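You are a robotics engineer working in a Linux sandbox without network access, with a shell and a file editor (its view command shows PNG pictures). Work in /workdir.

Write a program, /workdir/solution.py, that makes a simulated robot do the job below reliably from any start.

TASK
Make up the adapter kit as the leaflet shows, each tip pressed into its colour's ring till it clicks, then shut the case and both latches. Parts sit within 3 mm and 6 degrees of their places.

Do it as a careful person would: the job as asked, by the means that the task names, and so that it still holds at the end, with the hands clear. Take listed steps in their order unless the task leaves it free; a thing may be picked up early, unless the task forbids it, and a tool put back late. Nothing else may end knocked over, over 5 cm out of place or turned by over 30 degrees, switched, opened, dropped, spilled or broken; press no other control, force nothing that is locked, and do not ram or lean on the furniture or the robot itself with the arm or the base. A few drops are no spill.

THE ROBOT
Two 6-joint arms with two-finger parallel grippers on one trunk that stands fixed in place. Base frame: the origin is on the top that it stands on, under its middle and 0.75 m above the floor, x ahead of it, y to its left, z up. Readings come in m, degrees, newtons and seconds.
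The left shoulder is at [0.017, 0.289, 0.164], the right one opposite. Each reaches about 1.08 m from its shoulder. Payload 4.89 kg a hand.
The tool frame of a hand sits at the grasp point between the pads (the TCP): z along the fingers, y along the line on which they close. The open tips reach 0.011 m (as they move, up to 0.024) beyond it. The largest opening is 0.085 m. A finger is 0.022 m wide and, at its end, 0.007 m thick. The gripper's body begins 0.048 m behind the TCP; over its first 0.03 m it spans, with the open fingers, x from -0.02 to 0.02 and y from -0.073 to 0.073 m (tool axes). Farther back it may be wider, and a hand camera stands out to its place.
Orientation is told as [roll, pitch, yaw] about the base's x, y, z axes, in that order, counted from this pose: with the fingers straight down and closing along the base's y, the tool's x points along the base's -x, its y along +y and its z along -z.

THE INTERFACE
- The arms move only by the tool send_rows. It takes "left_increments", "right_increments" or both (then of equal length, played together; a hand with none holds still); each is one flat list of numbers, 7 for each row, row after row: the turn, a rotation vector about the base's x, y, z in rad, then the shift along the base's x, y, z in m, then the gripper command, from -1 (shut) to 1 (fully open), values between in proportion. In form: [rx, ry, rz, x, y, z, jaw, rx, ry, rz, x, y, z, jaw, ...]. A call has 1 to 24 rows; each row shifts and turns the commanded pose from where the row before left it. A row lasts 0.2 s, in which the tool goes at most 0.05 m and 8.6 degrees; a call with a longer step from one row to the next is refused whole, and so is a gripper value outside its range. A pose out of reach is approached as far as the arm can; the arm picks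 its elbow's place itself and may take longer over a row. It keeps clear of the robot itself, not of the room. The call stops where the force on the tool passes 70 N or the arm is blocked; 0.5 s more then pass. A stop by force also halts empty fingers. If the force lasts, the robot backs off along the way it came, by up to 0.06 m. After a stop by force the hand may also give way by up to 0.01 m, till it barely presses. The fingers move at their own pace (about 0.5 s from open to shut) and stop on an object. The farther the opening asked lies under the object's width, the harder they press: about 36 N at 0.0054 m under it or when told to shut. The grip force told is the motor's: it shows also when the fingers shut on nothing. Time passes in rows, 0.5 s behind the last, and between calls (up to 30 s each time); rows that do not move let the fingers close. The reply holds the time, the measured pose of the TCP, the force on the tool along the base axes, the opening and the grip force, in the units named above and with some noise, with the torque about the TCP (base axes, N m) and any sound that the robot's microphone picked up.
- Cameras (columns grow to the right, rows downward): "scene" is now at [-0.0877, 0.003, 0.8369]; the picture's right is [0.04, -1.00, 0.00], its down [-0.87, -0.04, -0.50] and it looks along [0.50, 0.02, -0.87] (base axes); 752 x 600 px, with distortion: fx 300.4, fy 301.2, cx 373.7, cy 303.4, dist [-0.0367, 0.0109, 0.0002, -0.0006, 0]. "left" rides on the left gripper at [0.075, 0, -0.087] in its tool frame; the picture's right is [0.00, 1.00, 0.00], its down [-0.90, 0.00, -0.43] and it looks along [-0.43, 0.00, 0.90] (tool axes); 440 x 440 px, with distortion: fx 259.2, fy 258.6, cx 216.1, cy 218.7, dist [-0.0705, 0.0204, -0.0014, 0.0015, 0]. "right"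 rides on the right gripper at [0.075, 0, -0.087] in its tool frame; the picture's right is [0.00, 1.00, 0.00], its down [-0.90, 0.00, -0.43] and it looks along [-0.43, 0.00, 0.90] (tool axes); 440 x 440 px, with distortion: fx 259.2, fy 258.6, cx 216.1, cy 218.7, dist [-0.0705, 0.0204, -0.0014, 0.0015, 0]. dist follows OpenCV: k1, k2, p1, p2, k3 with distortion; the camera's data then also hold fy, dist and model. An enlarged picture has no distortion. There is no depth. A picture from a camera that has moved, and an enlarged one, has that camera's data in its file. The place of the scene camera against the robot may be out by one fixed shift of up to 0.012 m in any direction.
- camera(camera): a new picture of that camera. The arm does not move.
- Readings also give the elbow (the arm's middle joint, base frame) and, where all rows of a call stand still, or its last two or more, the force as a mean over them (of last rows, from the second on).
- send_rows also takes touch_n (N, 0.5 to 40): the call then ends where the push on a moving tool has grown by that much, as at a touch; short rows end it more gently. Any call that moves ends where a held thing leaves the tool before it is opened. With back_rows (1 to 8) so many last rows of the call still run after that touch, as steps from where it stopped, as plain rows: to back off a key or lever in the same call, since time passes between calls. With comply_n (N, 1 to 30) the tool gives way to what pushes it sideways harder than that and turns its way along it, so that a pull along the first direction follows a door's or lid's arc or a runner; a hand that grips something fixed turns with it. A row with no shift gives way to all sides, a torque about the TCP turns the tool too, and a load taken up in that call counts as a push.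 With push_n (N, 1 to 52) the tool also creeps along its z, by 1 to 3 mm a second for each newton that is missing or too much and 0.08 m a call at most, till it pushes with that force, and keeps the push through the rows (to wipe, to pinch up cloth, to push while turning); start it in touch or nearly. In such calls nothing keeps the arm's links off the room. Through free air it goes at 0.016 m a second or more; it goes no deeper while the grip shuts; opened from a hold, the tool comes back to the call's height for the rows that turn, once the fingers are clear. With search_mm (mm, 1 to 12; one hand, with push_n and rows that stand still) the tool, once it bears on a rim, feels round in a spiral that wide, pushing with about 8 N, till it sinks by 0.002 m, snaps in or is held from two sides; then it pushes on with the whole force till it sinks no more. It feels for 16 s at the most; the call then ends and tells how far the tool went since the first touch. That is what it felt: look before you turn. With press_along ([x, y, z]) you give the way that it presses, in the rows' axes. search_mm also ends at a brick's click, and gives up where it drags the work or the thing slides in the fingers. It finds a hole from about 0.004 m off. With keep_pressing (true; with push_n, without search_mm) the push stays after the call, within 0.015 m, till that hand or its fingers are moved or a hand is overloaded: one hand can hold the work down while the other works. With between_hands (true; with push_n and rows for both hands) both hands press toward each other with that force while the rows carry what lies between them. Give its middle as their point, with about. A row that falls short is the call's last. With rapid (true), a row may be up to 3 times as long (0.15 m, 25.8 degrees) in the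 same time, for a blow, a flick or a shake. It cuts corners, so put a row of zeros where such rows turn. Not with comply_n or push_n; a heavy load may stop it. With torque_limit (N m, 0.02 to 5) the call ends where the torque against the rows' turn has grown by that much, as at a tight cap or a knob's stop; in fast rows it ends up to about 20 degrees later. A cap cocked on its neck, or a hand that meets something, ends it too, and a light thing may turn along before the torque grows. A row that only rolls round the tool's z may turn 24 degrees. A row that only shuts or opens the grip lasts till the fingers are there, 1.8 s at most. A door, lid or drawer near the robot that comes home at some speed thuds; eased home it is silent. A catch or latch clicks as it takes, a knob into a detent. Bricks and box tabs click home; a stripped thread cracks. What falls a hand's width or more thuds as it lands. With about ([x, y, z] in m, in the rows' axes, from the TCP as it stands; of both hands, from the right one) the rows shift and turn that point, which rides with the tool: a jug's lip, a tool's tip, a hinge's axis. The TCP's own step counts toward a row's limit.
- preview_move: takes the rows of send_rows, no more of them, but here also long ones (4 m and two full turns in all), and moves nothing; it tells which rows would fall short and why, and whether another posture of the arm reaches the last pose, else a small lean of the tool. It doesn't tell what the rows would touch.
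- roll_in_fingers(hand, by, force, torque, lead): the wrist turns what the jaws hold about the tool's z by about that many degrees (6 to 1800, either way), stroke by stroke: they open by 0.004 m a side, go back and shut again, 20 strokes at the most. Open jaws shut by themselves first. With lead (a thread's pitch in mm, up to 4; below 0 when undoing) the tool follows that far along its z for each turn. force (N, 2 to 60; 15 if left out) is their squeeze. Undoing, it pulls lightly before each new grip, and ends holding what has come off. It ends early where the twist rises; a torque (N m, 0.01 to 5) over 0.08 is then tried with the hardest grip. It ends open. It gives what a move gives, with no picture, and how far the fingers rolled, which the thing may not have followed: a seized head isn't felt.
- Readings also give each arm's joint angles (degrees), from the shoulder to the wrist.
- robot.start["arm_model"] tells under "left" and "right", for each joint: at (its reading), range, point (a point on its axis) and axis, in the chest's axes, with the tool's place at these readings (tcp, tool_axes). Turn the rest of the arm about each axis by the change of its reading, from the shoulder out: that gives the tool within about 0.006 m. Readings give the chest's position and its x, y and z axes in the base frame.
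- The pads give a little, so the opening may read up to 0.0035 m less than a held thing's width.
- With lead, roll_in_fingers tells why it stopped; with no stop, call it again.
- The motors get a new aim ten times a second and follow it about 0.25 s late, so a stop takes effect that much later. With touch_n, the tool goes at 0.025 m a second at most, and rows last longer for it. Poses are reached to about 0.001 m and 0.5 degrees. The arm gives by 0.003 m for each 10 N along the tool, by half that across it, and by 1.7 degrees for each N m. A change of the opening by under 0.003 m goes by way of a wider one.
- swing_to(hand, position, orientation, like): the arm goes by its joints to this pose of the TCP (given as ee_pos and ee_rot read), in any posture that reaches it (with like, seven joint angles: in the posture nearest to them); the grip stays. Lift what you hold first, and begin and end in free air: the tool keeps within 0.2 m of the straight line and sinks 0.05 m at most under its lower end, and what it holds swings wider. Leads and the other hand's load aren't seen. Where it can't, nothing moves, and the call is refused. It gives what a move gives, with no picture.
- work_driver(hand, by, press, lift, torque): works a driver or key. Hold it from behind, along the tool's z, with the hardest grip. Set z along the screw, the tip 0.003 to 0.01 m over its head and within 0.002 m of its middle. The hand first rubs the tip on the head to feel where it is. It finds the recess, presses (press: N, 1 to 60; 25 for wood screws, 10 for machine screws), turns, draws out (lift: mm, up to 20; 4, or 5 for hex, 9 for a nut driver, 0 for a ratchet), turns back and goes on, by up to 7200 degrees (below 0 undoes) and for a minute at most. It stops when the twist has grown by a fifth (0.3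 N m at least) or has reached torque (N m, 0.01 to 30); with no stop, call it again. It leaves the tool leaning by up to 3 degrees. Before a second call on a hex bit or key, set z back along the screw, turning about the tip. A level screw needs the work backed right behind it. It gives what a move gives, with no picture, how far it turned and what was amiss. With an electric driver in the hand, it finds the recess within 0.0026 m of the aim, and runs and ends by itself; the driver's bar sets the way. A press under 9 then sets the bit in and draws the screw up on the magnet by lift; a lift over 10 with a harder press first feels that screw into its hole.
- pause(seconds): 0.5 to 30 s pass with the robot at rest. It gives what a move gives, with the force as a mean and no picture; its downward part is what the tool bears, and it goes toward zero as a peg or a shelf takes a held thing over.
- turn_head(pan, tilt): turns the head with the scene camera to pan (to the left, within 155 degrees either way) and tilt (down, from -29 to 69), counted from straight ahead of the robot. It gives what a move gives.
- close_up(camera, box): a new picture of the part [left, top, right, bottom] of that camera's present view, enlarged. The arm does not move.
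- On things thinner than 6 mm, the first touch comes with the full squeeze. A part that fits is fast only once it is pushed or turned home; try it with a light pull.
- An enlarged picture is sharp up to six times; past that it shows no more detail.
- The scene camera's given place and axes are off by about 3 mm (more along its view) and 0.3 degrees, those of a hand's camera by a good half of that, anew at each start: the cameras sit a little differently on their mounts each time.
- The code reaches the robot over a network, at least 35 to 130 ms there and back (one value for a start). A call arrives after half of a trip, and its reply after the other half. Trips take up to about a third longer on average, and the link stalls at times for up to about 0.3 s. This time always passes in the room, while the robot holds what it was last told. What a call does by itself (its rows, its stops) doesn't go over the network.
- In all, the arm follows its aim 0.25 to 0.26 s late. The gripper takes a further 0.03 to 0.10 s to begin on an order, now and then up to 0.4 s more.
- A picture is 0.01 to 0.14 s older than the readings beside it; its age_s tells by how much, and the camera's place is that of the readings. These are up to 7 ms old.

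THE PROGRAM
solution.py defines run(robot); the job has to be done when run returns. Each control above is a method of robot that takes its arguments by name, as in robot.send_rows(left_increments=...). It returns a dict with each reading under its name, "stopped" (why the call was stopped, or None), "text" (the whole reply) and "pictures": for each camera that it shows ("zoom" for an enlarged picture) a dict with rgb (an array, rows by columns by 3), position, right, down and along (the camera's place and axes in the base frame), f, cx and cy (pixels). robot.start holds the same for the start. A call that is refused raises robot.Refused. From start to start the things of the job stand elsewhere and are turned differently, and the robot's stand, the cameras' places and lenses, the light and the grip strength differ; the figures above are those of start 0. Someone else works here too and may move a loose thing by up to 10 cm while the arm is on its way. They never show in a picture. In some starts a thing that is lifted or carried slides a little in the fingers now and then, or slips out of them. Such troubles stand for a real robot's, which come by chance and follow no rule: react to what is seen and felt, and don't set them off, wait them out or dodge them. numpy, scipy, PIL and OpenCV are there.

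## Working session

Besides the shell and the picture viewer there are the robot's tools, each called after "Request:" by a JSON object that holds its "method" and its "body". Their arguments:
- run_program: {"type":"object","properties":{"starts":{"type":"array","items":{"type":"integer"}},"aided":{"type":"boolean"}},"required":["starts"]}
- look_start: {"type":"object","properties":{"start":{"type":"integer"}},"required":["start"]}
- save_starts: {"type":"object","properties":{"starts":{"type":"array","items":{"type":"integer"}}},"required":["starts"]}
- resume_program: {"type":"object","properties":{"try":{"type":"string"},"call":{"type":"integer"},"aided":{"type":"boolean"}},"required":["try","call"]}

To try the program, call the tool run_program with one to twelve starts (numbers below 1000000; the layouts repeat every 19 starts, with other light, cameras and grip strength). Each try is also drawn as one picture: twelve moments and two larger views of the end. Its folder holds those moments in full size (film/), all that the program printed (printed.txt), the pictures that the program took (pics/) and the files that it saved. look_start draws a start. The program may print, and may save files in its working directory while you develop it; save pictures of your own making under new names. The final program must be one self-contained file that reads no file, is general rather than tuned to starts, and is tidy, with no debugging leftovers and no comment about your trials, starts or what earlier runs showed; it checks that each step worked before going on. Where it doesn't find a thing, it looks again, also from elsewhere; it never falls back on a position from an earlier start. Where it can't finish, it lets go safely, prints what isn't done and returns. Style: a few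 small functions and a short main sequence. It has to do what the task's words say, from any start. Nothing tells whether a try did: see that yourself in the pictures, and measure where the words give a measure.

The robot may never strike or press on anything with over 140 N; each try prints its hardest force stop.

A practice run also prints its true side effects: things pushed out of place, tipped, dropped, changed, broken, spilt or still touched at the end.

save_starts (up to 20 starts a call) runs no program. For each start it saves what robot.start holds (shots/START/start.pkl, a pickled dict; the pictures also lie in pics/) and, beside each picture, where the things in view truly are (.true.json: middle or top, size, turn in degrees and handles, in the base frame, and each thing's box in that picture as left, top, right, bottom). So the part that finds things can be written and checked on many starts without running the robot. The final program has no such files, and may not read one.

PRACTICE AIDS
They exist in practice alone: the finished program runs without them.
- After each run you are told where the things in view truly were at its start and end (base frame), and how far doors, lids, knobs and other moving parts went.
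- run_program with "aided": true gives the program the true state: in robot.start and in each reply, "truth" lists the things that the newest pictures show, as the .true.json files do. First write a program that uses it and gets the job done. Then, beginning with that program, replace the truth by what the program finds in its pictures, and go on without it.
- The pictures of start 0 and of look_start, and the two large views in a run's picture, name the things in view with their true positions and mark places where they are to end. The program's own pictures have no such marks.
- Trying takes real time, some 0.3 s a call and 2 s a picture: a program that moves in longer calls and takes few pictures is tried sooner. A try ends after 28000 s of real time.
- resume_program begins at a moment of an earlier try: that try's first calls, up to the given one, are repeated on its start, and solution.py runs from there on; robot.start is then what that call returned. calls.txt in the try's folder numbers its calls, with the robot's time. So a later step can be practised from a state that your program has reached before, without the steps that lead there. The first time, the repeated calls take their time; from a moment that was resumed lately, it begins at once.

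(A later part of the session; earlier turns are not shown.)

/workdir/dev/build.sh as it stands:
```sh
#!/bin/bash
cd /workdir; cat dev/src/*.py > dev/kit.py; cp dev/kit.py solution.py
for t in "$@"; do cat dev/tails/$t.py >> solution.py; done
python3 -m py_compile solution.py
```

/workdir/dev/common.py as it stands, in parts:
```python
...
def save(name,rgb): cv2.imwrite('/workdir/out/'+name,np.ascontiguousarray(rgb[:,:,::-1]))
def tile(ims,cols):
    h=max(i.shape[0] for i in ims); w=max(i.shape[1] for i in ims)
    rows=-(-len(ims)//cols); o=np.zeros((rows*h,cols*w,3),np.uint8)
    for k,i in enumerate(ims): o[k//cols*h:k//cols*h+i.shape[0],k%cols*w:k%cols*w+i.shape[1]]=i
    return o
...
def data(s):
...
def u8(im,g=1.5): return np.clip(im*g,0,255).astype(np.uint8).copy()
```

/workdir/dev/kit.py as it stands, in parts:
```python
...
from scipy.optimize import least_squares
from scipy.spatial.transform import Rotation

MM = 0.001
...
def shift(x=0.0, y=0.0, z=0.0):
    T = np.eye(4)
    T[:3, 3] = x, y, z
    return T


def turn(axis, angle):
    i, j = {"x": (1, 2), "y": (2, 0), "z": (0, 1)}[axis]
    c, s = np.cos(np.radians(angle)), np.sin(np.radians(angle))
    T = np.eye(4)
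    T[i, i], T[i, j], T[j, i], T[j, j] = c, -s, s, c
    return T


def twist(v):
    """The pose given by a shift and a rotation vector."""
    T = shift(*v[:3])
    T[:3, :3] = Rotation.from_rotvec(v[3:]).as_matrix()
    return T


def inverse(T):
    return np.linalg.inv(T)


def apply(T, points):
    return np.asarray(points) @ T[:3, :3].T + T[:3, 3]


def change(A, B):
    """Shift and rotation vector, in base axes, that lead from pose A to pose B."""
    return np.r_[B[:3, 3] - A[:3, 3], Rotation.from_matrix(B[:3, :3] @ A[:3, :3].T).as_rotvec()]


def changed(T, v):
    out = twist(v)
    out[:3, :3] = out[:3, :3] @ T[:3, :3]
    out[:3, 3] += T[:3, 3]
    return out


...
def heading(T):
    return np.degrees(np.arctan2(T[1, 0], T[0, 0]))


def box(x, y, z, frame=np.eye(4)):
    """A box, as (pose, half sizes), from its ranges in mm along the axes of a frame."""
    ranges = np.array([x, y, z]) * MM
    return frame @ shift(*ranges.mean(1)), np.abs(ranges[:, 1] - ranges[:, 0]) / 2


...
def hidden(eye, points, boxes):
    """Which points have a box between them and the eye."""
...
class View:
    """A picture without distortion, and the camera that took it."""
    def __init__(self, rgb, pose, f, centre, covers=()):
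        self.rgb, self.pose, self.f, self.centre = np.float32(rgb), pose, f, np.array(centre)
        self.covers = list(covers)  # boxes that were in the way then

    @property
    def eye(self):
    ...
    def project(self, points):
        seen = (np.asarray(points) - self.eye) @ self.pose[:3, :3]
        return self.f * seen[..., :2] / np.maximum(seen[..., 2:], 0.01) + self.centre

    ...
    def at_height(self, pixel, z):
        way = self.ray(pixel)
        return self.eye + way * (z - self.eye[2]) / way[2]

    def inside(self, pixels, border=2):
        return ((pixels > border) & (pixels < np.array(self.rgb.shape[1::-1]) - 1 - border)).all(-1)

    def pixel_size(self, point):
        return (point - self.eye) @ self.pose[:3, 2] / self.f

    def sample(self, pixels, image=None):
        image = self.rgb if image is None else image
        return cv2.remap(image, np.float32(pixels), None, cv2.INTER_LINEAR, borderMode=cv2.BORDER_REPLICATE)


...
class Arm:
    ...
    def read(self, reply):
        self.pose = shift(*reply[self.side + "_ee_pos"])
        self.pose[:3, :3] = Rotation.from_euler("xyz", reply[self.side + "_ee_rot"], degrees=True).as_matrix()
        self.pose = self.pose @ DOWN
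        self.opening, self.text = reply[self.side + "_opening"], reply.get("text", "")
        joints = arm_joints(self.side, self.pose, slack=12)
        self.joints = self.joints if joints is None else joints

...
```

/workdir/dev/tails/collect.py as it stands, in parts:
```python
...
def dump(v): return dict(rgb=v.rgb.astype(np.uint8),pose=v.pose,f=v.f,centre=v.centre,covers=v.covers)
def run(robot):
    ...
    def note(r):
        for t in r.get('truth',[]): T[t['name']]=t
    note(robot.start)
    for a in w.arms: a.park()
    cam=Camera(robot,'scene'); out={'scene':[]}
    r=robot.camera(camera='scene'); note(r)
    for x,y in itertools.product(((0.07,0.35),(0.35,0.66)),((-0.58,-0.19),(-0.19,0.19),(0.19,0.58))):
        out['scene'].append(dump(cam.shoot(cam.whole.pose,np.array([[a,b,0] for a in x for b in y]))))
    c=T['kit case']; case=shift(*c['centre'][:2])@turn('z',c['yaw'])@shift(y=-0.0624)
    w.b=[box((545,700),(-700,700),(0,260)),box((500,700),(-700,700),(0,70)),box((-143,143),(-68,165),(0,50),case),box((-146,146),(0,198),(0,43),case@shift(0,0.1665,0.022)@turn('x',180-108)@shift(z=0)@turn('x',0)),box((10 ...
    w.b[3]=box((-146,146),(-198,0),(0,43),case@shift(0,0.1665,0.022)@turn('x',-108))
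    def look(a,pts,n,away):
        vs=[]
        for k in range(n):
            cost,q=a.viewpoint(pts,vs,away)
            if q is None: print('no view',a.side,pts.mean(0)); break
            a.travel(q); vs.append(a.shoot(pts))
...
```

View /workdir/out/o.png

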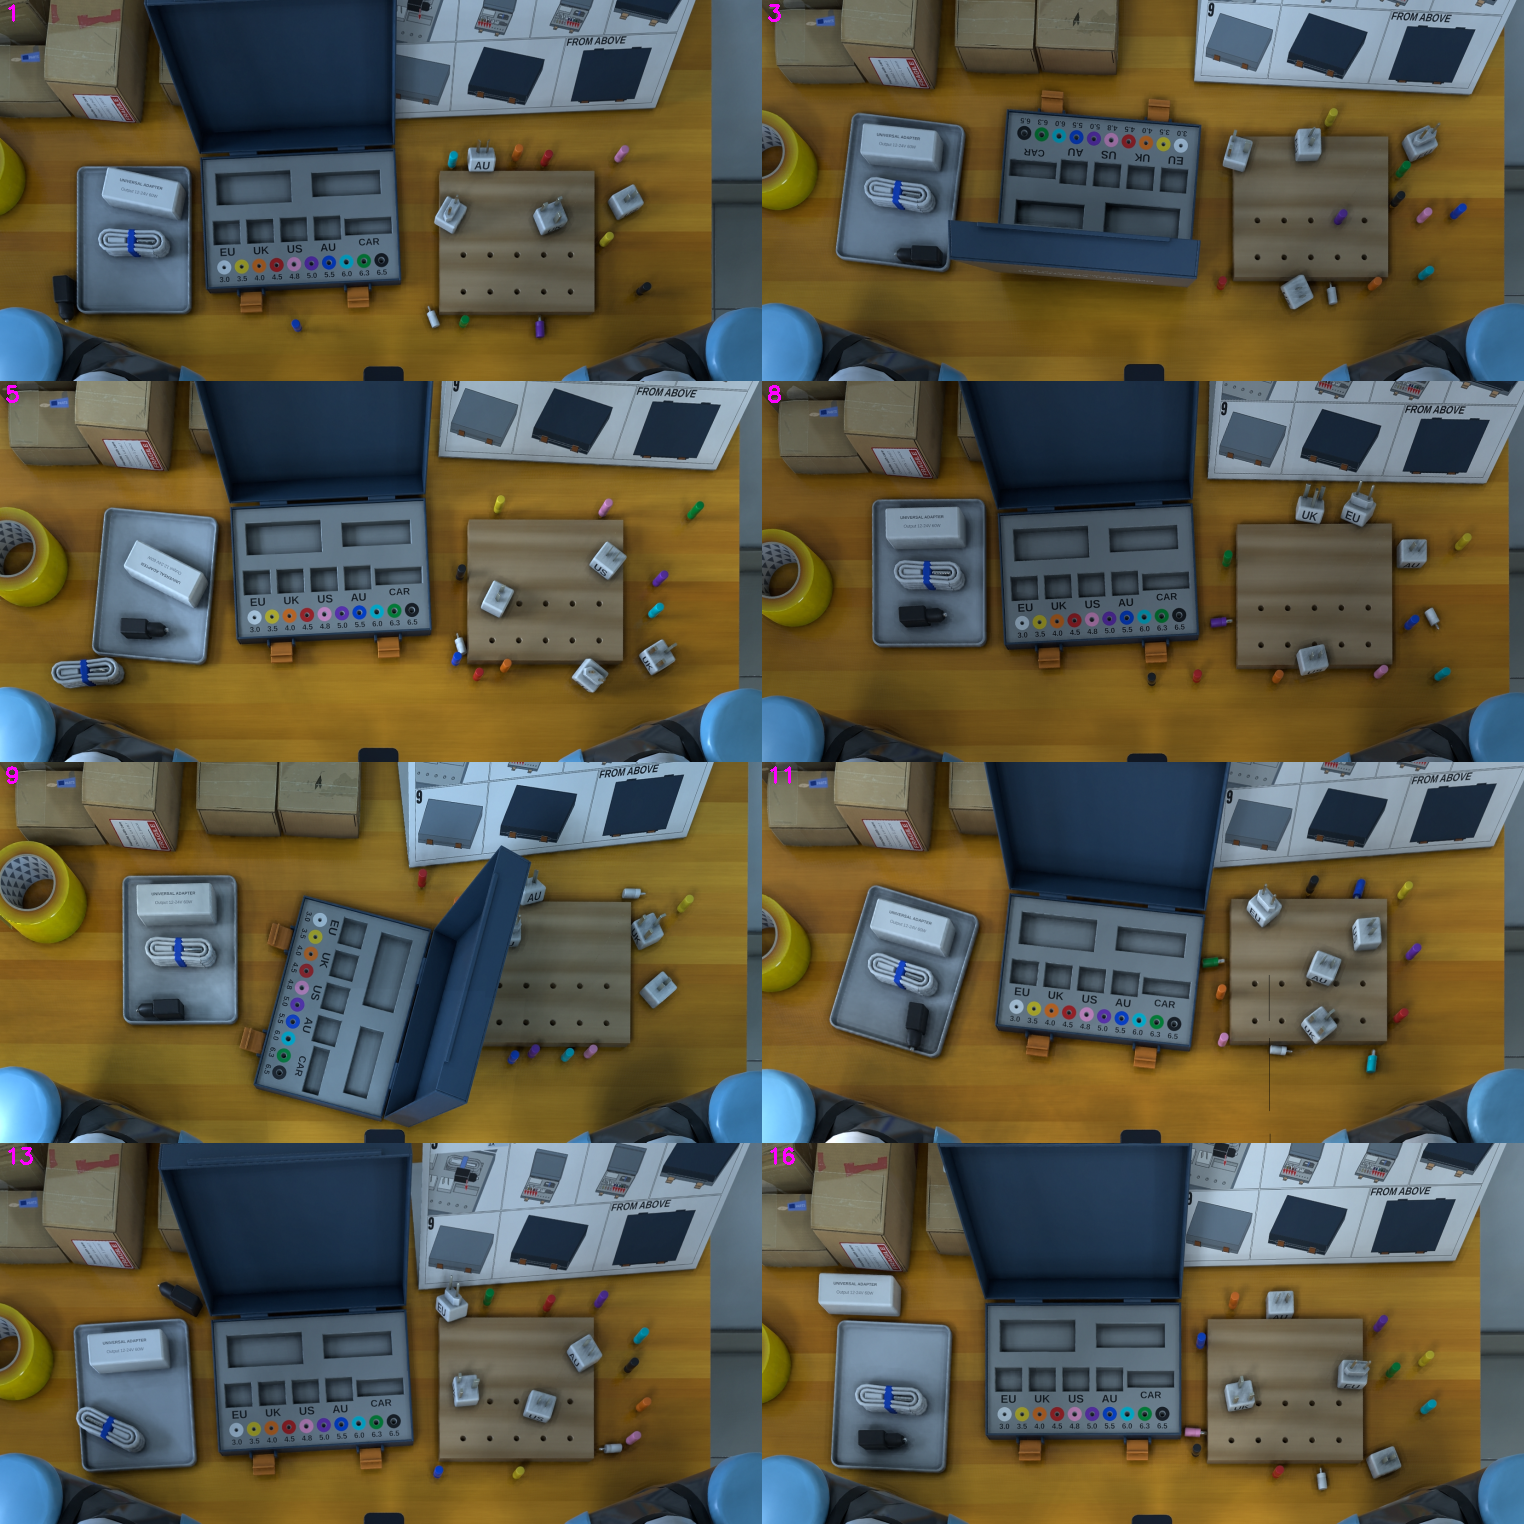

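```bash
cd /workdir/dev; cat > src/20_kit.py <<'EOF'


# ---------------------------------------------------------------- the kit's shapes, in mm

def prism(corners, bottom, top):
    return np.array([[x, y, z] for x, y in corners for z in (bottom, top)], float)


def circle(radius, x=0.0, y=0.0, count=24):
    angles = np.linspace(0, 2 * np.pi, count, endpoint=False)
    return np.c_[x + radius * np.cos(angles), y + radius * np.sin(angles)]


def rectangle(length, width, x=0.0, y=0.0, angle=0.0, corner=0.0):
    centres = np.array([[1, 1], [-1, 1], [-1, -1], [1, -1]]) * (np.array([length, width]) / 2 - corner)
    rim = np.vstack([circle(corner, *centre) for centre in centres]) if corner else centres
    return rim @ turn("z", angle)[:2, :2].T + [x, y]


def rounded(length, width, height, corner):
    return np.vstack([prism(rectangle(length - 2 * inset, width - 2 * inset, corner=corner - inset), -z, z)
                      for inset, z in ((0, height / 2 - corner), (0.3 * corner, height / 2 - 0.3 * corner),
                                       (corner, height / 2))])


class Shape:
    """A thing made of convex pieces, whose outlines show in a picture. The first piece is its body."""

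    def __init__(self, *pieces):
        self.pieces = [np.float64(piece) * MM for piece in pieces]
        self.points = np.vstack(self.pieces)
        self.solids = [ConvexHull(piece).equations for piece in self.pieces if np.ptp(piece, axis=0).min() > 0]
        self.bounds = [box(*zip(piece.min(0), piece.max(0))) for piece in pieces]

    def boxes(self, pose):
        return [(pose @ frame, half) for frame, half in self.bounds]

    def hides(self, eye, points):
        """Which of these points on it are behind one of its own pieces."""
        out = np.zeros(len(points), bool)
        for faces in self.solids:
            start = faces[:, :3] @ eye + faces[:, 3] + 0.25 * MM
            way = (points - eye) @ faces[:, :3].T + 1e-12
            cut = -start / way
            enter, leave = np.where(way < 0, cut, 0).max(1), np.where(way > 0, cut, 1).min(1)
            out |= enter < np.minimum(leave, 1)
        return out


def mains_head(*pins):
    return Shape(rounded(38, 34, 20, 2), *pins)


def barrel_tip(pin):
    return Shape(prism(circle(6), -3.5, 11.5), prism(circle(5.5), -11.5, -3.5), prism(circle(pin / 2), -21.5, -11.5))


FOAM = 17.3
TIPS = dict(white=3.0, yellow=3.5, orange=4.0, red=4.5, pink=4.8, purple=5.0, blue=5.5, teal=6.0, green=6.3, black=6.5)
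RINGS = {colour: 26 * k - 117.0 for k, colour in enumerate(TIPS)}
POCKETS = {"brick": (111, 47, -68, 116.5), "lead": (101, 35, 69.3, 116.5), "car plug": (69, 24, 99, 51.7),
           "EU": (39, 35, -110.6, 51.8), "UK": (39, 35, -60.8, 51.8), "US": (39, 35, -11.1, 51.8),
           "AU": (39, 35, 38.3, 51.8)}
SHAPES = {
    "brick": Shape(rounded(110, 46, 30, 3)),
    "lead": Shape(prism(rectangle(100, 34, corner=16.9), -10, 10)),
    "car plug": Shape(rounded(38, 23, 23, 2) - [15, 0, 0], prism(circle(10), 4, 24)[:, ::-1],
                      prism(circle(2.5), 24, 34)[:, ::-1]),
    "EU": mains_head(prism([(17.5, 0), (12.5, 6.8), (-12.5, 6.8), (-17.5, 0), (-12.5, -6.8), (12.5, -6.8)], 10, 20),
                     *[prism(circle(2, x, 0, 8), 20, 39) for x in (-9.5, 9.5)]),
    "UK": mains_head(prism(rectangle(4, 8, 0, 11), 10, 32),
                     *[prism(rectangle(6.3, 4, x, -11), 10, 27.5) for x in (-11, 11)]),
    "US": mains_head(*[prism(rectangle(1.5, 6.3, x, 0), 10, 26) for x in (-6.35, 6.35)]),
    "AU": mains_head(*[prism(rectangle(1.6, 6.3, 6.85 * s, 0, 30 * s), 10, 27) for s in (-1, 1)]),
    **{colour: barrel_tip(pin) for colour, pin in TIPS.items()}}
CASE = Shape(*[prism(circle(10.4, x), FOAM, FOAM) for x in RINGS.values()],
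             *[prism(rectangle(length + 2.4, width + 2.4, x, y), FOAM, FOAM) for length, width, x, y in POCKETS.values()])
EOF
sed -i 's/^from scipy.spatial.transform import Rotation/from scipy.spatial import ConvexHull\nfrom scipy.spatial.transform import Rotation/' src/10_geometry.py
cat > src/32_fit.py <<'EOF'


# ---------------------------------------------------------------- fitting shapes to pictures

def outline(shape, pose, view, pitch, covers=()):
    """Points on the visible outlines of a shape, their normals in the picture, and their pieces' numbers."""
    points, normals, owners = [], [], []
    for number, piece in enumerate(shape.pieces):
        pixels = view.project(apply(pose, piece))
        order = cv2.convexHull(np.float32(pixels), returnPoints=False)[:, 0]
        order = np.r_[order, order[0]]
        sides = np.diff(pixels[order], axis=0)
        lengths = np.linalg.norm(sides, axis=1) + 1e-9
        ends = np.cumsum(lengths)
        along = np.arange(0.5, ends[-1] * view.pixel_size(pose[:3, 3]) / pitch) * pitch / view.pixel_size(pose[:3, 3])
        side = np.minimum(np.searchsorted(ends, along), len(ends) - 1)
        back = ((ends[side] - along) / lengths[side])[:, None]
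        points.append(piece[order[side]] * back + piece[order[side + 1]] * (1 - back))
        normals.append((sides / lengths[:, None])[side, ::-1] * [1, -1])
        owners.append(np.full(len(side), number))
    points, normals, owners = np.vstack(points), np.vstack(normals), np.concatenate(owners)
    placed = apply(pose, points)
    seen = view.inside(view.project(placed)) & ~hidden(view.eye, placed, view.covers + list(covers))
    seen &= ~shape.hides(apply(inverse(pose), view.eye), points)
    return points[seen], normals[seen], owners[seen]


def nearest_edges(view, pixels, normals, reach):
    """For each pixel, how far along its normal the likeliest edge lies, and how clear that edge is."""
    step = max(reach / 10, 0.7)
    offsets = np.arange(-13, 14) * step
    image = view.smoothed(step)
    colours = view.sample(pixels[:, None] + normals[:, None] * offsets[:, None], image)
    across = view.sample(pixels[:, None] + normals[:, None] * offsets[:, None]
                         + (normals[:, ::-1] * [1, -1] * 2 * step)[:, None], image) - colours
    slope = np.linalg.norm(colours[:, 2:] - colours[:, :-2], axis=2)
    slope = np.maximum(slope - 0.7 * np.linalg.norm(across, axis=2)[:, 1:-1], 0)
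    before, here, after = slope[:, :-2], slope[:, 1:-1], slope[:, 2:]
    liking = np.sqrt(here) * (here >= before) * (here > after) * np.exp(-(offsets[2:-2] / reach) ** 2)
    rows, best = np.arange(len(pixels)), liking.argmax(1)
    before, here, after = before[rows, best], here[rows, best], after[rows, best]
    finer = np.clip((after - before) / (2 * (2 * here - before - after) + 1e-9), -0.5, 0.5)
    return offsets[2:-2][best] + finer * step, here ** 2 / (here ** 2 + 0.06 ** 2) * (liking[rows, best] > 0)


def fit(shape, views, poses, spread, reaches, covers=()):
    """Bring the shape's outlines onto the edges in the views.

    poses(v) gives its pose in each view for the unknowns v, which are expected within their spread.
    Returns v, and for each view the share of the outline that lies on an edge.
    """
    v, spread = np.zeros(len(spread)), np.array(spread)
    pitch = max(np.linalg.norm(np.ptp(shape.points, axis=0)) / 70, 0.8 * MM)
    for reach in reaches:
        marks = []
        for view, pose in zip(views, poses(v)):
            points, normals, _ = outline(shape, pose, view, pitch, covers)
            size = view.pixel_size(pose[:3, 3])
            pixels, span = view.project(apply(pose, points)), max(reach * MM / size, 2.0)
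            offsets, clear = nearest_edges(view, pixels, normals, span) if len(points) else (np.zeros(0),) * 2
            marks.append((points, normals, pixels + normals * offsets[:, None], clear, span / 3))

        def misses(u):
            return [((view.project(apply(pose, points)) - edges) * normals).sum(1) / tolerance
                    for view, pose, (points, normals, edges, _, tolerance) in zip(views, poses(u), marks)]

        start = np.concatenate(misses(v))
        slopes = np.transpose([(np.concatenate(misses(v + 0.01 * d)) - start) * 100 for d in np.diag(spread)])
        clear, move = np.concatenate([mark[3] for mark in marks]), np.zeros(len(v))
        for width in (9, 3, 1, 1):
            weights = 0.1 * clear / (1 + (start + slopes @ move) ** 2 / width) ** 2
            move = -np.linalg.solve((slopes.T * weights) @ slopes + np.eye(len(v)),
                                    (slopes.T * weights) @ start + v / spread)
        v = v + move * spread
    return v, [(mark[3] * np.exp(-miss ** 2 / 2)).sum() / (len(miss) + 5) for mark, miss in zip(marks, misses(v))]


FLAT = (0.02, 0.02, 1e-6, 1e-6, 1e-6, 0.2)  # it lies flat at a known height
FREE = (0.02, 0.02, 0.02, 0.4, 0.4, 0.4)


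def refine(shape, pose, views, spread=FREE, reaches=(3, 2, 1.3, 0.8, 0.6), covers=()):
    """The pose near the given one that suits the views best, and how well it suits each."""
    v, shares = fit(shape, views, lambda u: [changed(pose, u)] * len(views), spread, reaches, covers)
    return changed(pose, v), shares


def match(view, drawing, z, pitch, yaws, image=None):
    """The pose at which a drawing of something that lies flat at height z suits the view best."""
    image = cv2.GaussianBlur(view.rgb if image is None else image, (0, 0), pitch / view.pixel_size(np.zeros(3)) / 2)
    corners = np.array([view.at_height(np.array(view.rgb.shape[1::-1]) * c, z) for c in ((0, 0), (1, 0), (1, 1), (0, 1))])
    found = []
    for yaw in yaws:
        turned = apply(turn("z", -yaw), corners)
        frame = turn("z", yaw) @ shift(*turned.min(0))
        size = (np.ptp(turned, axis=0)[:2] / pitch).astype(int)
        square = np.float32([[0, 0], [100, 0], [100, 100], [0, 100]])
        warp = cv2.getPerspectiveTransform(np.float32(view.project(apply(frame, np.c_[square * pitch, [0] * 4]))), square)
        top = cv2.warpPerspective(image, warp, tuple(size), borderMode=cv2.BORDER_REPLICATE)
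        _, score, _, at = cv2.minMaxLoc(cv2.matchTemplate(top, drawing, cv2.TM_CCOEFF_NORMED))
        found.append((score, frame @ shift(*(at + (np.array(drawing.shape[1::-1]) - 1) / 2) * pitch, -z)))
    return max(found, key=lambda f: f[0])
EOF
python3 - <<'EOF'
s=open('/workdir/dev/src/30_vision.py').read()
s=s.replace('''        self.covers = list(covers)  # boxes that were in the way then
''','''        self.covers = list(covers)  # boxes that were in the way then
        self.blurred = {}
''')
s=s.replace('''    def sample(self''','''    def smoothed(self, step):
        """The picture in a logarithmic scale, smooth enough to be sampled every so many pixels."""
        level = int(round(2 * np.log2(step)))
        if level not in self.blurred:
            self.blurred[level] = cv2.GaussianBlur(np.log(self.rgb + 25), (0, 0), 0.3 + 0.5 * 2 ** (level / 2))
        return self.blurred[level]

    def sample(self''')
open('/workdir/dev/src/30_vision.py','w').write(s)
EOF
./build.sh; cat >> common.py <<'EOF'
def mosaic(views,res=0.0007):
    from kit import shift,View
    eye=views[0].eye; pose=shift(*eye); pose[:3,:3]=[[0,-1,0],[-1,0,0],[0,0,-1]]
    W,H=int(1.16/res),int(0.58/res)
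    out=View(np.zeros((H,W,3)),pose,eye[2]/res,((0.58-eye[1])/res,(0.66-eye[0])/res))
    v,u=np.mgrid[:H,:W]; P=np.stack([0.66-v*res,0.58-u*res,0*u],-1)
    for b in (-6,0):
      for w in views:
        px=w.project(P); ok=w.inside(px,b); out.rgb[ok]=w.sample(px)[ok]
    return out
def draw(im,shape,pose,view,col=(255,0,255),k=1,pitch=0.0008):
    from kit import outline,apply
    p,n,o=outline(shape,pose,view,pitch)
    for u in (view.project(apply(pose,p))+0.5)*k-0.5:
        x,y=int(round(u[0])),int(round(u[1]))
        if 0<=x<im.shape[1] and 0<=y<im.shape[0]: im[y,x]=col
    return im
EOF
cat > /tmp/cal.py <<'EOF'
import sys,time; sys.path.insert(0,'/workdir/dev')
from common import *
from kit import *
PAINT=dict(white=(200,200,200),yellow=(190,170,20),orange=(200,95,15),red=(160,20,25),pink=(200,120,170),purple=(95,35,150),blue=(10,55,180),teal=(10,150,170),green=(10,115,45),black=(25,25,25))
dr=np.full((11,91,3),110,np.float32)
for c,x in RINGS.items(): cv2.circle(dr,(int((45+x/3)*16),5*16),55,PAINT[c],-1,cv2.LINE_AA,4)
out={}
for s in range(19):
    D=data(s); m=mosaic(D['scene']); t0=time.time()
    sc,P=match(m,dr,FOAM*MM,3*MM,range(0,360,4))
    P,sh=refine(CASE,P,[m],FLAT,(9,6,4,2,1.3,1)); t1=time.time()
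    c=D['truth']['kit case']; T=shift(*c['centre'][:2])@turn('z',c['yaw'])@shift(y=-0.0624)
    line=f"{s} match {sc:.2f} {sh[0]:.2f} err {change(T,P)[:2].round(4)*1000} {t1-t0:.1f}s"
    E={}
    for side in ('right','left'):
        vs=D['cal_'+side]
        P0,_=refine(CASE,P,vs,FLAT,(14,10,7,5,3))
        def poses(v): return [w.pose@inverse(twist(v[6:]))@inverse(w.pose)@changed(P0,v[:6]) for w in vs]
        v,sh=fit(CASE,vs,poses,FLAT+(0.003,)*3+(0.005,)*3,(4,3,2,1.3,1,0.8))
        Q=changed(P0,v[:6]); E[side]=twist(v[6:]); E['case_'+side]=Q
        line+=f" | {np.round(sh,2)} {(change(T,Q)[:2]*1000).round(2)} {heading(Q):.2f} m {(v[6:9]*1000).round(1)}"
    def poses(v): return [m.pose@inverse(twist(v))@inverse(m.pose)@Q]
    v0=None
    m.pose=Q@inverse(P)@m.pose
    v,sh=fit(CASE,[m],poses,(0.008,)*3+(0.005,)*3,(2,1.3,1))
    E['scene']=m.pose@twist(v); out[s]=E
    print(line,np.round(sh,2))
pickle.dump(out,open('/workdir/dev/cal.pkl','wb'))
EOF
python3 /tmp/cal.py
```

```text
0 match 0.87 0.53 err [-0.8 -6.2] 1.3s | [0.54 0.48 0.52] [ 1.11 -1.06] -91.45 m [-0.6  0.3  0. ] | [0.46 0.53 0.48] [ 0.62 -2.3 ] -91.61 m [ 0.7  2.9 -1.3] [0.52]
1 match 0.86 0.51 err [ 7.5 -1.6] 1.3s | [0.48 0.4  0.49] [-1.1   1.16] -87.36 m [-1.   0.1  0. ] | [0.39 0.41 0.42] [0.64 1.06] -87.29 m [ 0.6 -2.3 -1. ] [0.5]
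2 match 0.80 0.55 err [3.3 4.1] 1.3s | [0.53 0.53 0.47] [-0.05 -0.38] -94.42 m [ 1.2 -0.7 -4. ] | [0.42 0.52 0.48] [-0.31  1.03] -94.45 m [0.4 0.5 1.8] [0.59]
3 match 0.84 0.49 err [ 7.9 -0.8] 1.3s | [0.47 0.5  0.48] [-0.62  0.6 ] 85.51 m [2.1 1.2 1. ] | [0.47 0.45 0.41] [0.86 1.2 ] 85.40 m [-2.3 -0.2 -3. ] [0.5]
4 match 0.80 0.44 err [-6.2  8. ] 1.4s | [0.45 0.49 0.53] [ 0.39 -1.05] -89.88 m [-2.1 -2.  -1.2] | [0.44 0.56 0.48] [-1.86 -0.86] -90.00 m [-1.4  0.  -3.6] [0.47]
5 match 0.88 0.51 err [6.6 5.1] 1.3s | [0.45 0.43 0.41] [-0.36 -0.78] -87.14 m [ 3.  -1.5  2. ] | [0.5  0.54 0.5 ] [0.15 1.15] -87.26 m [-0.1  2.3 -3.4] [0.5]
6 match 0.79 0.50 err [11.1  2.6] 1.1s | [0.43 0.48 0.49] [-0.16 -1.19] -90.23 m [ 2.2 -1.3  0.4] | [0.41 0.39 0.4 ] [-0.4  0.8] -90.18 m [-1.6 -1.1 -4.2] [0.51]
7 match 0.82 0.52 err [ 3.7 -0.3] 1.2s | [0.52 0.6  0.55] [0.98 0.82] -89.95 m [ 0.7 -1.8 -2. ] | [0.49 0.51 0.52] [ 2.4  -0.24] -89.90 m [-0.6 -1.7  0.3] [0.56]
8 match 0.83 0.54 err [-2.3 -5.3] 1.2s | [0.43 0.55 0.5 ] [0.41 0.78] -87.32 m [-0.3 -2.3 -1.9] | [0.44 0.45 0.45] [ 0.54 -0.66] -87.28 m [-2.9 -1.  -1.9] [0.57]
9 match 0.85 0.48 err [ 4.4 -5.6] 1.2s | [0.42 0.51 0.55] [-0.96  1.06] 165.52 m [-1.3 -1.7 -1.6] | [0.4  0.51 0.51] [0.12 0.1 ] 165.35 m [ 0.8  0.4 -2.3] [0.57]
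10 match 0.86 0.52 err [-0.6  3. ] 1.3s | [0.57 0.51 0.54] [ 0.23 -0.51] -87.81 m [ 0.8 -1.5  0.4] | [0.51 0.61 0.47] [0.32 0.98] -87.74 m [ 0.6  0.9 -2.6] [0.55]
11 match 0.86 0.42 err [6.7 6.3] 1.5s | [0.47 0.62 0.59] [ 0.55 -0.58] -96.44 m [ 2.3 -1.5  4.8] | [0.45 0.47 0.45] [-0.46  1.48] -96.49 m [-0.1  0.2 -0.4] [0.5]
12 match 0.83 0.42 err [-9.8  3.2] 1.3s | [0.55 0.49 0.54] [1.5  0.08] -91.33 m [-0.4 -0.6  2.2] | [0.52 0.57 0.57] [ 0.26 -1.02] -91.11 m [ 1.9  0.1 -5.9] [0.46]
13 match 0.82 0.47 err [ 2.1 -1.8] 1.3s | [0.54 0.48 0.53] [0.61 0.43] -86.92 m [ 0.2  0.7 -0.1] | [0.5  0.6  0.52] [ 1.1  -1.17] -86.85 m [-0.3  0.6 -4.5] [0.49]
14 match 0.79 0.54 err [-6.3  1.6] 1.2s | [0.52 0.43 0.51] [0.38 0.79] -89.96 m [ 0.8 -0.7 -2.6] | [0.49 0.59 0.49] [ 0.25 -0.71] -90.02 m [-0.7 -1.8 -1.6] [0.57]
15 match 0.79 0.47 err [-4.5  2.7] 1.3s | [0.53 0.46 0.5 ] [0.79 0.49] -90.03 m [-1.6 -0.2 -0.6] | [0.45 0.49 0.52] [ 0.82 -0.6 ] -90.22 m [-1.9 -2.  -0.6] [0.49]
16 match 0.78 0.46 err [ -1.6 -10.9] 1.3s | [0.51 0.44 0.48] [0.42 0.97] -90.04 m [-0.1 -0.7 -0.4] | [0.48 0.61 0.46] [ 1.9 -0.3] -90.00 m [-0.6 -0.9 -1.7] [0.47]
17 match 0.79 0.49 err [8.6 2.4] 1.3s | [0.39 0.4  0.39] [-0.8  -0.51] -89.96 m [-1.2 -0.1  0.4] | [0.45 0.53 0.47] [0.3  1.65] -90.11 m [ 0.8  0.8 -0.6] [0.51]
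18 match 0.80 0.56 err [-5.8  3.9] 1.3s | [0.55 0.47 0.5 ] [ 0.45 -0.76] -90.02 m [-1.   0.6 -0.4] | [0.4  0.59 0.51] [-0.39 -0.86] -90.01 m [-0.7 -0.1  1.8] [0.59]
```

```bash
cd /workdir/dev; cat > /tmp/v.py <<'EOF'
import sys; sys.path.insert(0,'/workdir/dev')
from common import *
from kit import *
C=pickle.load(open('cal.pkl','rb')); s=14; D=data(s); ims=[]
for w in D['cal_right'][:3]:
    w.pose=w.pose@C[s]['right']; P=C[s]['case_right']
    im=cv2.resize(u8(w.rgb),None,fx=3,fy=3,interpolation=cv2.INTER_CUBIC); draw(im,CASE,P,w,k=3)
    c=(w.project(apply(P,[0.03,0.04,0.017]))*3).astype(int); ims.append(im[max(c[1]-260,0):c[1]+260,max(c[0]-260,0):c[0]+260]); print(w.f,w.pose[:3,:].round(2))
save('o.png',tile(ims,3))
EOF
python3 /tmp/v.py
```

```text
332.4 [[-0.8   0.59 -0.08  0.32]
 [ 0.46  0.7   0.54 -0.01]
 [ 0.38  0.4  -0.84  0.24]]
340.7 [[ 0.01  0.9   0.43  0.21]
 [ 1.   -0.01 -0.    0.1 ]
 [ 0.    0.43 -0.9   0.26]]
340.8 [[ 0.93  0.16 -0.34  0.37]
 [ 0.   -0.9  -0.43  0.18]
 [-0.38  0.4  -0.84  0.24]]
```

View /workdir/out/o.png

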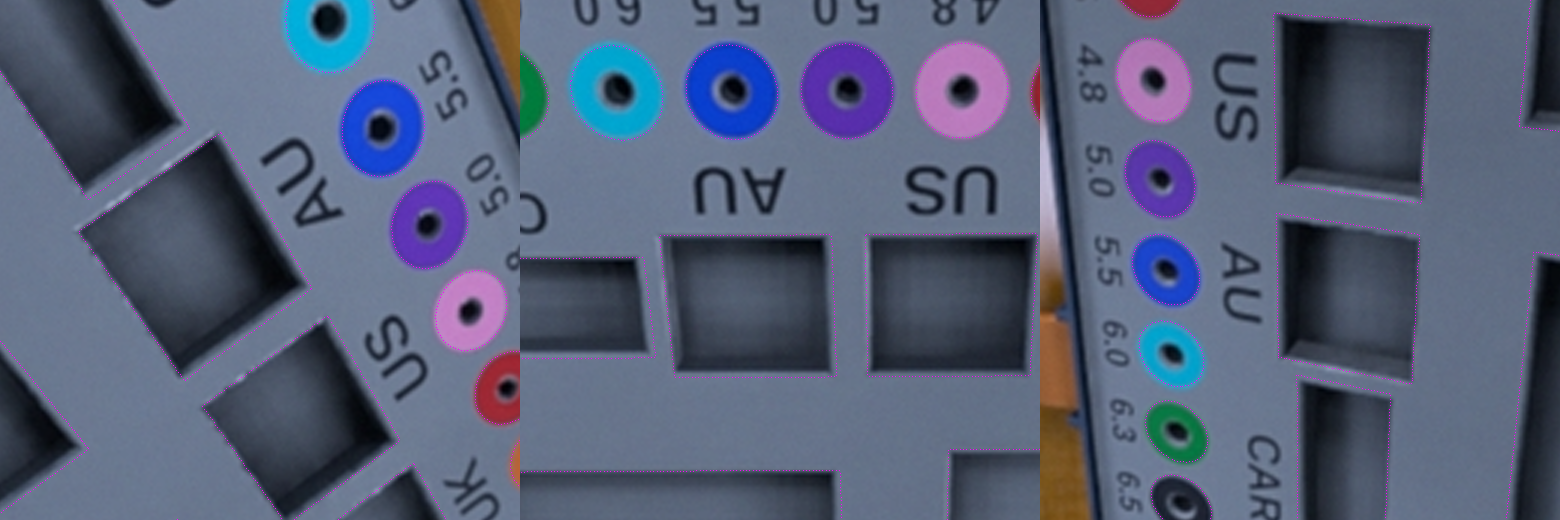

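```bash
cd /workdir/dev; sed -e 's/^out={}/out={}; CASE=Shape(*[prism(circle(10.4,x,0,48),FOAM,FOAM) for x in RINGS.values()])/' /tmp/cal.py > /tmp/cal2.py; python3 /tmp/cal2.py; cat ba.py | head -50
```

```text
0 match 0.87 0.88 err [-1.  -6.1] 1.2s | [0.84 0.83 0.85] [ 1.36 -0.85] -91.48 m [-0.5  0.6  1.2] | [0.72 0.74 0.81] [ 0.88 -2.61] -91.49 m [1.2 2.6 0.1] [0.89]
1 match 0.86 0.88 err [ 7.3 -1.6] 1.2s | [0.71 0.7  0.74] [-0.96  1.16] -87.37 m [-1.2  0.2  0.8] | [0.66 0.51 0.69] [0.94 1.28] -87.34 m [-0.2 -1.1  0.3] [0.9]
2 match 0.80 0.71 err [3.1 3.7] 1.1s | [0.88 0.78 0.89] [ 0.1  -0.25] -94.46 m [ 0.9  0.2 -2.9] | [0.74 0.78 0.83] [-0.29  0.91] -94.41 m [0.8 1.5 2.4] [0.93]
3 match 0.84 0.91 err [ 8.  -0.8] 1.1s | [0.79 0.75 0.79] [-1.02  0.54] 85.45 m [1.3 1.  2.1] | [0.67 0.7  0.7 ] [0.48 1.21] 85.30 m [-2.1 -0.5 -1.5] [0.91]
4 match 0.80 0.72 err [-6.4  8.1] 1.1s | [0.34 0.33 0.34] [-15.21  11.86] -89.79 m [-1.5 -1.2  0. ] | [0.81 0.72 0.81] [-1.38 -0.74] -90.11 m [-0.5  0.6 -2.5] [0.91]
5 match 0.88 0.86 err [6.4 5.1] 1.1s | [0.65 0.64 0.68] [-0.16 -0.66] -87.14 m [ 2.5 -0.4  2.9] | [0.76 0.8  0.84] [0.18 1.09] -87.12 m [-0.2  3.3 -2.6] [0.9]
6 match 0.79 0.80 err [11.   2.8] 1.2s | [0.81 0.68 0.84] [ 0.14 -1.19] -90.13 m [ 1.7 -1.1  1.9] | [0.65 0.6  0.67] [0.03 0.95] -90.21 m [-0.5 -0.9 -3.1] [0.9]
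7 match 0.82 0.77 err [ 3.6 -0.4] 1.1s | [0.8  0.8  0.84] [1.06 0.84] -89.97 m [ 0.2 -0.8 -1.7] | [0.76 0.78 0.76] [ 2.81 -0.24] -89.92 m [ 0.8 -1.2  0.9] [0.89]
8 match 0.83 0.92 err [-2.6 -5.3] 1.1s | [0.85 0.82 0.89] [0.6  0.52] -87.39 m [ 0.8 -2.  -0.7] | [0.75 0.72 0.77] [ 0.9  -0.56] -87.33 m [-1.8 -1.1 -0.8] [0.93]
9 match 0.85 0.79 err [ 4.7 -5.5] 1.1s | [0.76 0.84 0.89] [-1.28  0.82] 165.47 m [-2.6 -2.6 -1.2] | [0.79 0.76 0.85] [-0.13 -0.09] 165.43 m [ 0.5 -0.8 -1.7] [0.92]
10 match 0.86 0.76 err [-0.6  2.7] 1.1s | [0.89 0.91 0.9 ] [ 0.37 -0.52] -87.87 m [ 0.  -1.4  1.1] | [0.89 0.89 0.9 ] [0.48 0.87] -87.64 m [ 1.6  1.7 -1.6] [0.85]
11 match 0.86 0.59 err [6.3 6.2] 1.1s | [0.82 0.88 0.9 ] [ 0.55 -0.57] -96.44 m [ 1.6 -0.8  5. ] | [0.74 0.71 0.77] [-0.3   1.17] -96.42 m [0.1 0.2 1.1] [0.88]
12 match 0.83 0.63 err [-9.7  3.3] 1.1s | [0.36 0.21 0.25] [-13.67  12.53] -91.89 m [-0.  -0.1  0.9] | [0.18 0.15 0.24] [-6.95  5.58] -88.87 m [ 1.3  0.4 -0.4] [0.9]
13 match 0.82 0.84 err [ 1.9 -1.8] 1.1s | [0.85 0.86 0.88] [0.87 0.64] -86.81 m [0.1 0.4 1.4] | [0.85 0.79 0.87] [ 1.69 -1.  ] -87.04 m [ 0.9  1.1 -3.4] [0.88]
14 match 0.79 0.89 err [-6.5  1.6] 1.1s | [0.77 0.68 0.82] [0.59 0.76] -90.00 m [ 0.8 -0.7 -1.7] | [0.87 0.86 0.88] [ 0.26 -0.81] -90.02 m [ 0.  -1.2 -1.1] [0.92]
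15 match 0.79 0.68 err [-4.5  2.7] 1.1s | [0.83 0.82 0.85] [1.05 0.72] -90.08 m [-1.4  0.   0.7] | [0.81 0.8  0.83] [ 1.12 -0.7 ] -90.25 m [-1.1 -1.8  0.9] [0.91]
16 match 0.78 0.80 err [ -1.7 -10.6] 1.1s | [0.24 0.22 0.24] [-3.41 -5.54] -89.29 m [ 0.  -1.   1.3] | [0.84 0.85 0.87] [ 1.95 -0.34] -89.98 m [ 0.2 -0.  -1. ] [0.9]
17 match 0.79 0.72 err [8.5 2.5] 1.0s | [0.64 0.63 0.66] [-0.68 -0.47] -89.93 m [-0.8  0.3  1.7] | [0.83 0.83 0.83] [0.45 1.32] -90.01 m [1.2 1.6 0.6] [0.92]
18 match 0.80 0.88 err [-6.1  4. ] 1.0s | [0.88 0.87 0.88] [ 0.67 -0.48] -90.06 m [-0.7  0.7  0.9] | [0.87 0.85 0.87] [-0.45 -0.76] -90.08 m [-0.8  1.   2.3] [0.91]
from common import *
from scipy.optimize import least_squares
from scipy.spatial.transform import Rotation as Rot
from scipy import ndimage as ni
def W(X,Y,z): return np.array([0.355+Y,0.05-X,z])
obs=[]
for i in [6,9,10,13,15,16,21,27,34,40]:
    p=load_pic(glob.glob(f'../runs/007_start6/pics/{i:03d}_*.png')[0])
    for k in range(10):
        c=W(-0.1155+k*0.0254,-0.060,0.019); 
        ok=True
        for it in range(3):
            o=ortho(p,c[0]-0.0125,c[0]+0.0125,c[1]-0.0125,c[1]+0.0125,0.00025,z=0.019).astype(float)[:100,:100]
            if (o.sum(2)==0).any(): ok=False;break
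            yy,xx=np.mgrid[:100,:100]; r=np.hypot(yy-50,xx-50)*.25
            fg=np.median(o[(r>5.5)&(r<8.5)],0); bg=np.median(o[(r>11.5)&(r<12.5)],0)
            a=np.clip((o-bg)@(fg-bg)/np.sum((fg-bg)**2),0,1); a[r<7]=1; a[r>12.4]=0
            a=np.clip((a-.2)/.6,0,1)
            c=c+[-((a*yy).sum()/a.sum()-50)*.00025,-((a*xx).sum()/a.sum()-50)*.00025,0]
        rad=np.sqrt(a.sum()/np.pi)*.25
        if ok and abs(rad-10.3)<0.8: obs.append((i,k,p,project(p,c)))
print(len(obs))
def fix(p,x):
    A=np.stack([p['right'],p['down'],p['along']],1); q=dict(p)
    q['position']=p['position']+A@x[:3]; B=A@Rot.from_rotvec(x[3:6]).as_matrix()
    q['right'],q['down'],q['along']=B.T; return q
def res(x):
    r=[]
    for i,k,p,uv in obs:
        s=(k-4.5)*x[9]; P=[x[6]-s*np.sin(x[10]),x[7]-s*np.cos(x[10]),x[8]]
        r+=list((project(fix(p,x),P)-uv)/p['f']*np.linalg.norm(P-p['position'])*1000)
    return np.r_[r,x[:3]*50,x[3:6]*30]
s=least_squares(res,[0]*6+[0.295,0.05,0.019,0.0255,0],loss='soft_l1',f_scale=0.2)
print(s.x[:3]*1000,np.degrees(s.x[3:6]),s.x[6:]); r=s.fun[:-6].reshape(-1,2)
for i in sorted(set(o[0] for o in obs)): m=[o[0]==i for o in obs]; print(i,sum(m),r[m].mean(0).round(2),r[m].std(0).round(2))
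np.save('cal7.npy',s.x)
def res2(x):
    r=[]
    for i,k,p,uv in obs:
        s=(k-4.5)*0.026; P=[x[6]-s*np.sin(x[10]),x[7]-s*np.cos(x[10]),x[8]]
        r+=list((project(fix(p,x),P)+(x[11:13] if 'dist' in p else x[13:15])-uv)/p['f']*np.linalg.norm(P-p['position'])*1000)
    return np.r_[r,x[:3]*50,x[3:6]*30,x[9],x[11:]*0.3]
s=least_squares(res2,[0]*6+[0.295,0.05,0.019,0.0,0,0,0,0,0],loss='soft_l1',f_scale=0.2)
print(s.x[:3]*1000,np.degrees(s.x[3:6]),s.x[6:].round(4)); r=s.fun[:-11].reshape(-1,2)
for i in sorted(set(o[0] for o in obs)): m=[o[0]==i for o in obs]; print(i,sum(m),r[m].mean(0).round(2),r[m].std(0).round(2))
np.save('cal7.npy',s.x)
```

```bash
cd /workdir/dev; cat > /tmp/cal3.py <<'EOF'
import sys,time; sys.path.insert(0,'/workdir/dev')
from common import *
from kit import *
C=pickle.load(open('cal.pkl','rb'))
CASE=Shape(*[prism(circle(10.4,x,0,48),FOAM,FOAM) for x in RINGS.values()])
allr=[]
for s in (1,3,5,6,7,11,14,17):
    D=data(s)
    for side in ('right','left'):
        vs=D['cal_'+side]; Q=C[s]['case_'+side]; out=[]
        for w in vs:
            w.pose=w.pose@C[s][side]
            P,sh=refine(CASE,Q,[w],(0.02,0.02,0.02,0.02,0.02,0.1),(2,1.3,1,0.8))
            p,n,o=outline(CASE,P,w,0.001); off,cl=nearest_edges(w,w.project(apply(P,p)),n,2.0)
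            allr.append(np.median(off)*w.pixel_size(P[:3,3])*1000)
            d=change(Q,P); out.append(f"{sh[0]:.2f} {(d[:3]*1000).round(1)} {np.degrees(d[3:]).round(1)}")
        print(s,side[0],' | '.join(out))
print(np.mean(allr),np.std(allr))
EOF
python3 /tmp/cal3.py
```

```text
1 r 0.74 [ 0.2 -0.   0.1] [ 0.3 -0.2 -0.1] | 0.71 [-0.  -0.  -0.3] [0.1 0.1 0.1] | 0.75 [0.1 0.  0. ] [ 0.2 -0.2 -0.1]
1 l 0.68 [-0.1 -0.1 -0.5] [ 0.1 -0.1 -0.1] | 0.63 [-0.3  0.6 -0.1] [0.1 0.3 0.1] | 0.71 [ 0.1 -0.1 -0.2] [0.3 0.1 0. ]
3 r 0.81 [-0.2  0.   0.1] [-0.   0.2 -0. ] | 0.80 [ 0.  -0.2  0.1] [-0.1  0.4 -0. ] | 0.81 [0.  0.2 0.2] [-0.1  0.   0. ]
3 l 0.67 [ 0.2  0.  -0.3] [0.  0.3 0. ] | 0.71 [-0.2 -0.1  0.1] [-0.1  0.2 -0.1] | 0.72 [-0.1 -0.  -0.3] [-0.3  0.   0.1]
5 r 0.66 [0.  0.  0.3] [ 0.1 -0.1 -0. ] | 0.65 [ 0.1 -0.1  0.1] [0.1 0.2 0.1] | 0.69 [ 0.  -0.  -0.1] [ 0.1  0.1 -0. ]
5 l 0.86 [ 0.3 -0.1 -0.2] [ 0.  -0.1 -0. ] | 0.86 [-0.2  0.1 -0.2] [-0.   0.2  0. ] | 0.85 [-0.1  0.2  0.2] [0.1 0.  0. ]
6 r 0.86 [-0.2  0.1  0. ] [-0.  -0.1  0. ] | 0.85 [0.3 0.  0.3] [0.1 0.2 0.1] | 0.86 [-0.   0.1  0.3] [ 0.1 -0.1 -0. ]
6 l 0.66 [-0.1 -0.  -0.4] [ 0.1 -0.1 -0.1] | 0.62 [-0.   0.  -0.2] [0.2 0.2 0. ] | 0.68 [-0.  -0.2  0.1] [ 0.1 -0.1 -0.1]
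7 r 0.83 [-0.   0.2 -0.2] [ 0.  -0.1  0.1] | 0.82 [-0.  -0.1  0.1] [-0.   0.2  0.1] | 0.85 [ 0.  -0.1  0.2] [ 0.   0.  -0.1]
7 l 0.78 [ 0.1  0.  -0.2] [-0.1 -0.1 -0. ] | 0.79 [-0.1 -0.2  0.3] [-0.   0.2 -0. ] | 0.78 [-0.2  0.1 -0.1] [0.1 0.1 0. ]
11 r 0.90 [-0.2  0.1  0.1] [-0.   0.   0.1] | 0.91 [ 0.1 -0.   0.2] [-0.2 -0.1 -0.1] | 0.91 [0.1 0.  0. ] [ 0.1 -0.  -0. ]
11 l 0.75 [-0.   0.  -0.1] [-0.  -0.1 -0. ] | 0.72 [-0.  -0.1  0.1] [0.1 0.3 0. ] | 0.78 [0.  0.2 0.3] [ 0.2 -0.1 -0. ]
14 r 0.81 [ 0.1  0.  -0.2] [ 0.2 -0.2  0. ] | 0.80 [-0.3  0.2 -0.3] [ 0.1  0.1 -0.3] | 0.83 [ 0.1 -0.   0.1] [ 0.2 -0.1 -0.1]
14 l 0.88 [0.1 0.  0.2] [-0.1 -0.  -0. ] | 0.87 [ 0.  -0.  -0.2] [-0.   0.2 -0. ] | 0.89 [0.  0.1 0.2] [ 0.2  0.  -0. ]
17 r 0.67 [-0.2  0.   0.1] [ 0.1 -0.1 -0. ] | 0.65 [ 0.1 -0.1  0.2] [0.1 0.2 0.1] | 0.68 [ 0.1 -0.  -0.3] [0.3 0.1 0. ]
17 l 0.85 [ 0.1 -0.1 -0.1] [ 0.  -0.1 -0. ] | 0.84 [-0.2  0.  -0. ] [-0.   0.2  0. ] | 0.85 [-0.1  0.2  0.3] [0.2 0.  0. ]
-0.16639495953094216 0.10089967715305774
```

```bash
cd /workdir/dev; cat > /tmp/col.py <<'EOF'
import sys,time; sys.path.insert(0,'/workdir/dev')
from common import *
from kit import *
C=pickle.load(open('cal.pkl','rb'))
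np.set_printoptions(linewidth=200,precision=2,suppress=True)
def med(v,P): return np.median(v.sample(v.project(P)[None])[0],0)
def ch(c,g): c=(c+4)/(g+4); return np.r_[np.log(c[0]/c[1]),np.log(c[2]/c[1]),np.log(c[1])]
R={}
for s in range(19):
    D=data(s); m=mosaic(D['scene']); m.pose=C[s]['scene']; Q=C[s]['case_left']
    g=med(m,apply(Q,[[x*MM+0.013,0.011,0.0173] for x in list(RINGS.values())[:-1]]))
    for c,x in RINGS.items():
        R.setdefault('ring '+c,[]).append(ch(med(m,apply(Q,prism(circle(7.5,x),FOAM,FOAM)*MM)),g))
        t=D['truth'].get(c+' barrel tip')
        if t and s!=9 and t['tilt']<5: R.setdefault('tip '+c,[]).append(ch(med(m,np.array(t['centre'])+prism(circle(2.5),3,14)*MM),g))
    for x,y in itertools.product((0.13,0.2,0.45),(-0.48,-0.05,0.25)): R.setdefault('table',[]).append(ch(med(m,np.array([x,y,0])+prism(circle(8),0,0)*MM),g))
    R.setdefault('board',[]).append(ch(med(m,np.array([0.32,-0.24,0.016])+prism(circle(30),0,0)*MM),g))
    R.setdefault('latch',[]).append(ch(med(m,apply(Q,prism(circle(8,80,-52),14,14)*MM)),g))
    R.setdefault('foam',[]).append(g)
    for n in ('white power brick','black car plug','flat pin mains head'):
        R.setdefault(n,[]).append(ch(med(m,np.array(D['truth'][n]['centre'])+prism(circle(10),8,8)*MM),g))
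for k in sorted(R,key=lambda k:k.split()[-1]): a=np.array(R[k]); print(f'{k:20s}',np.median(a,0),np.percentile(a,5,axis=0),np.percentile(a,95,axis=0))
EOF
python3 /tmp/col.py
```

```text
ring black           [-0.04  0.08 -1.23] [-0.06  0.07 -1.31] [-0.01  0.1  -1.11]
tip black            [-0.01  0.05 -1.06] [-0.03  0.04 -1.21] [ 0.02  0.06 -1.  ]
ring blue            [-1.72  0.97 -0.61] [-2.11  0.94 -0.65] [-1.39  0.98 -0.56]
tip blue             [-1.07  0.91 -0.62] [-1.42  0.8  -0.86] [-0.63  0.94 -0.51]
board                [ 0.24 -0.32 -0.17] [ 0.2  -0.35 -0.35] [ 0.26 -0.28 -0.11]
white power brick    [ 0.02 -0.01  0.46] [ 0.01 -0.03  0.4 ] [0.04 0.01 0.52]
foam                 [67.95 82.51 93.93] [55.57 65.05 75.36] [ 77.54  92.68 105.92]
ring green           [-2.87 -0.86  0.04] [-3.   -0.89 -0.05] [-2.61 -0.82  0.08]
tip green            [-2.43 -0.79 -0.08] [-2.89 -0.85 -0.27] [-1.24 -0.77  0.07]
flat pin mains head  [ 0.02 -0.    0.12] [-0.01 -0.04 -0.06] [0.04 0.02 0.31]
latch                [ 0.59 -0.89 -0.25] [ 0.58 -0.96 -0.42] [ 0.6  -0.83 -0.18]
ring orange          [ 0.75 -1.06 -0.24] [ 0.73 -1.15 -0.28] [ 0.76 -1.   -0.19]
tip orange           [ 0.75 -0.94 -0.27] [ 0.68 -1.01 -0.53] [ 0.77 -0.83 -0.17]
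ring pink            [0.52 0.25 0.03] [ 0.51  0.23 -0.  ] [0.53 0.25 0.05]
tip pink             [ 0.53  0.23 -0.08] [ 0.5  -0.13 -0.2 ] [0.55 0.25 0.05]
black car plug       [-0.02  0.05 -1.14] [-0.06 -0.   -1.3 ] [ 0.02  0.06 -0.84]
ring purple          [ 0.73  1.08 -0.88] [ 0.68  1.04 -0.91] [ 0.75  1.11 -0.84]
tip purple           [ 0.66  0.98 -0.88] [ 0.62  0.92 -1.06] [ 0.7   1.04 -0.76]
ring red             [ 1.56  0.05 -1.22] [ 1.5   0.04 -1.28] [ 1.64  0.06 -1.12]
tip red              [ 1.43  0.02 -1.1 ] [ 1.35  0.01 -1.26] [ 1.49  0.04 -1.  ]
table                [ 0.43 -1.08 -0.2 ] [-0.35 -1.26 -1.17] [0.49 0.29 0.  ]
ring teal            [-3.17  0.05  0.33] [-3.32  0.04  0.25] [-3.    0.06  0.37]
tip teal             [-3.    0.04  0.19] [-3.15 -0.26 -0.14] [-1.82  0.05  0.36]
ring white           [ 0.02 -0.    0.41] [ 0.01 -0.01  0.35] [0.03 0.01 0.49]
tip white            [ 0.02 -0.01  0.38] [ 0.01 -0.02  0.3 ] [ 0.03 -0.    0.45]
ring yellow          [ 0.19 -1.4   0.28] [ 0.17 -1.47  0.22] [ 0.19 -1.33  0.35]
tip yellow           [ 0.19 -1.32  0.23] [ 0.16 -1.41 -0.16] [ 0.27 -1.2   0.38]
```

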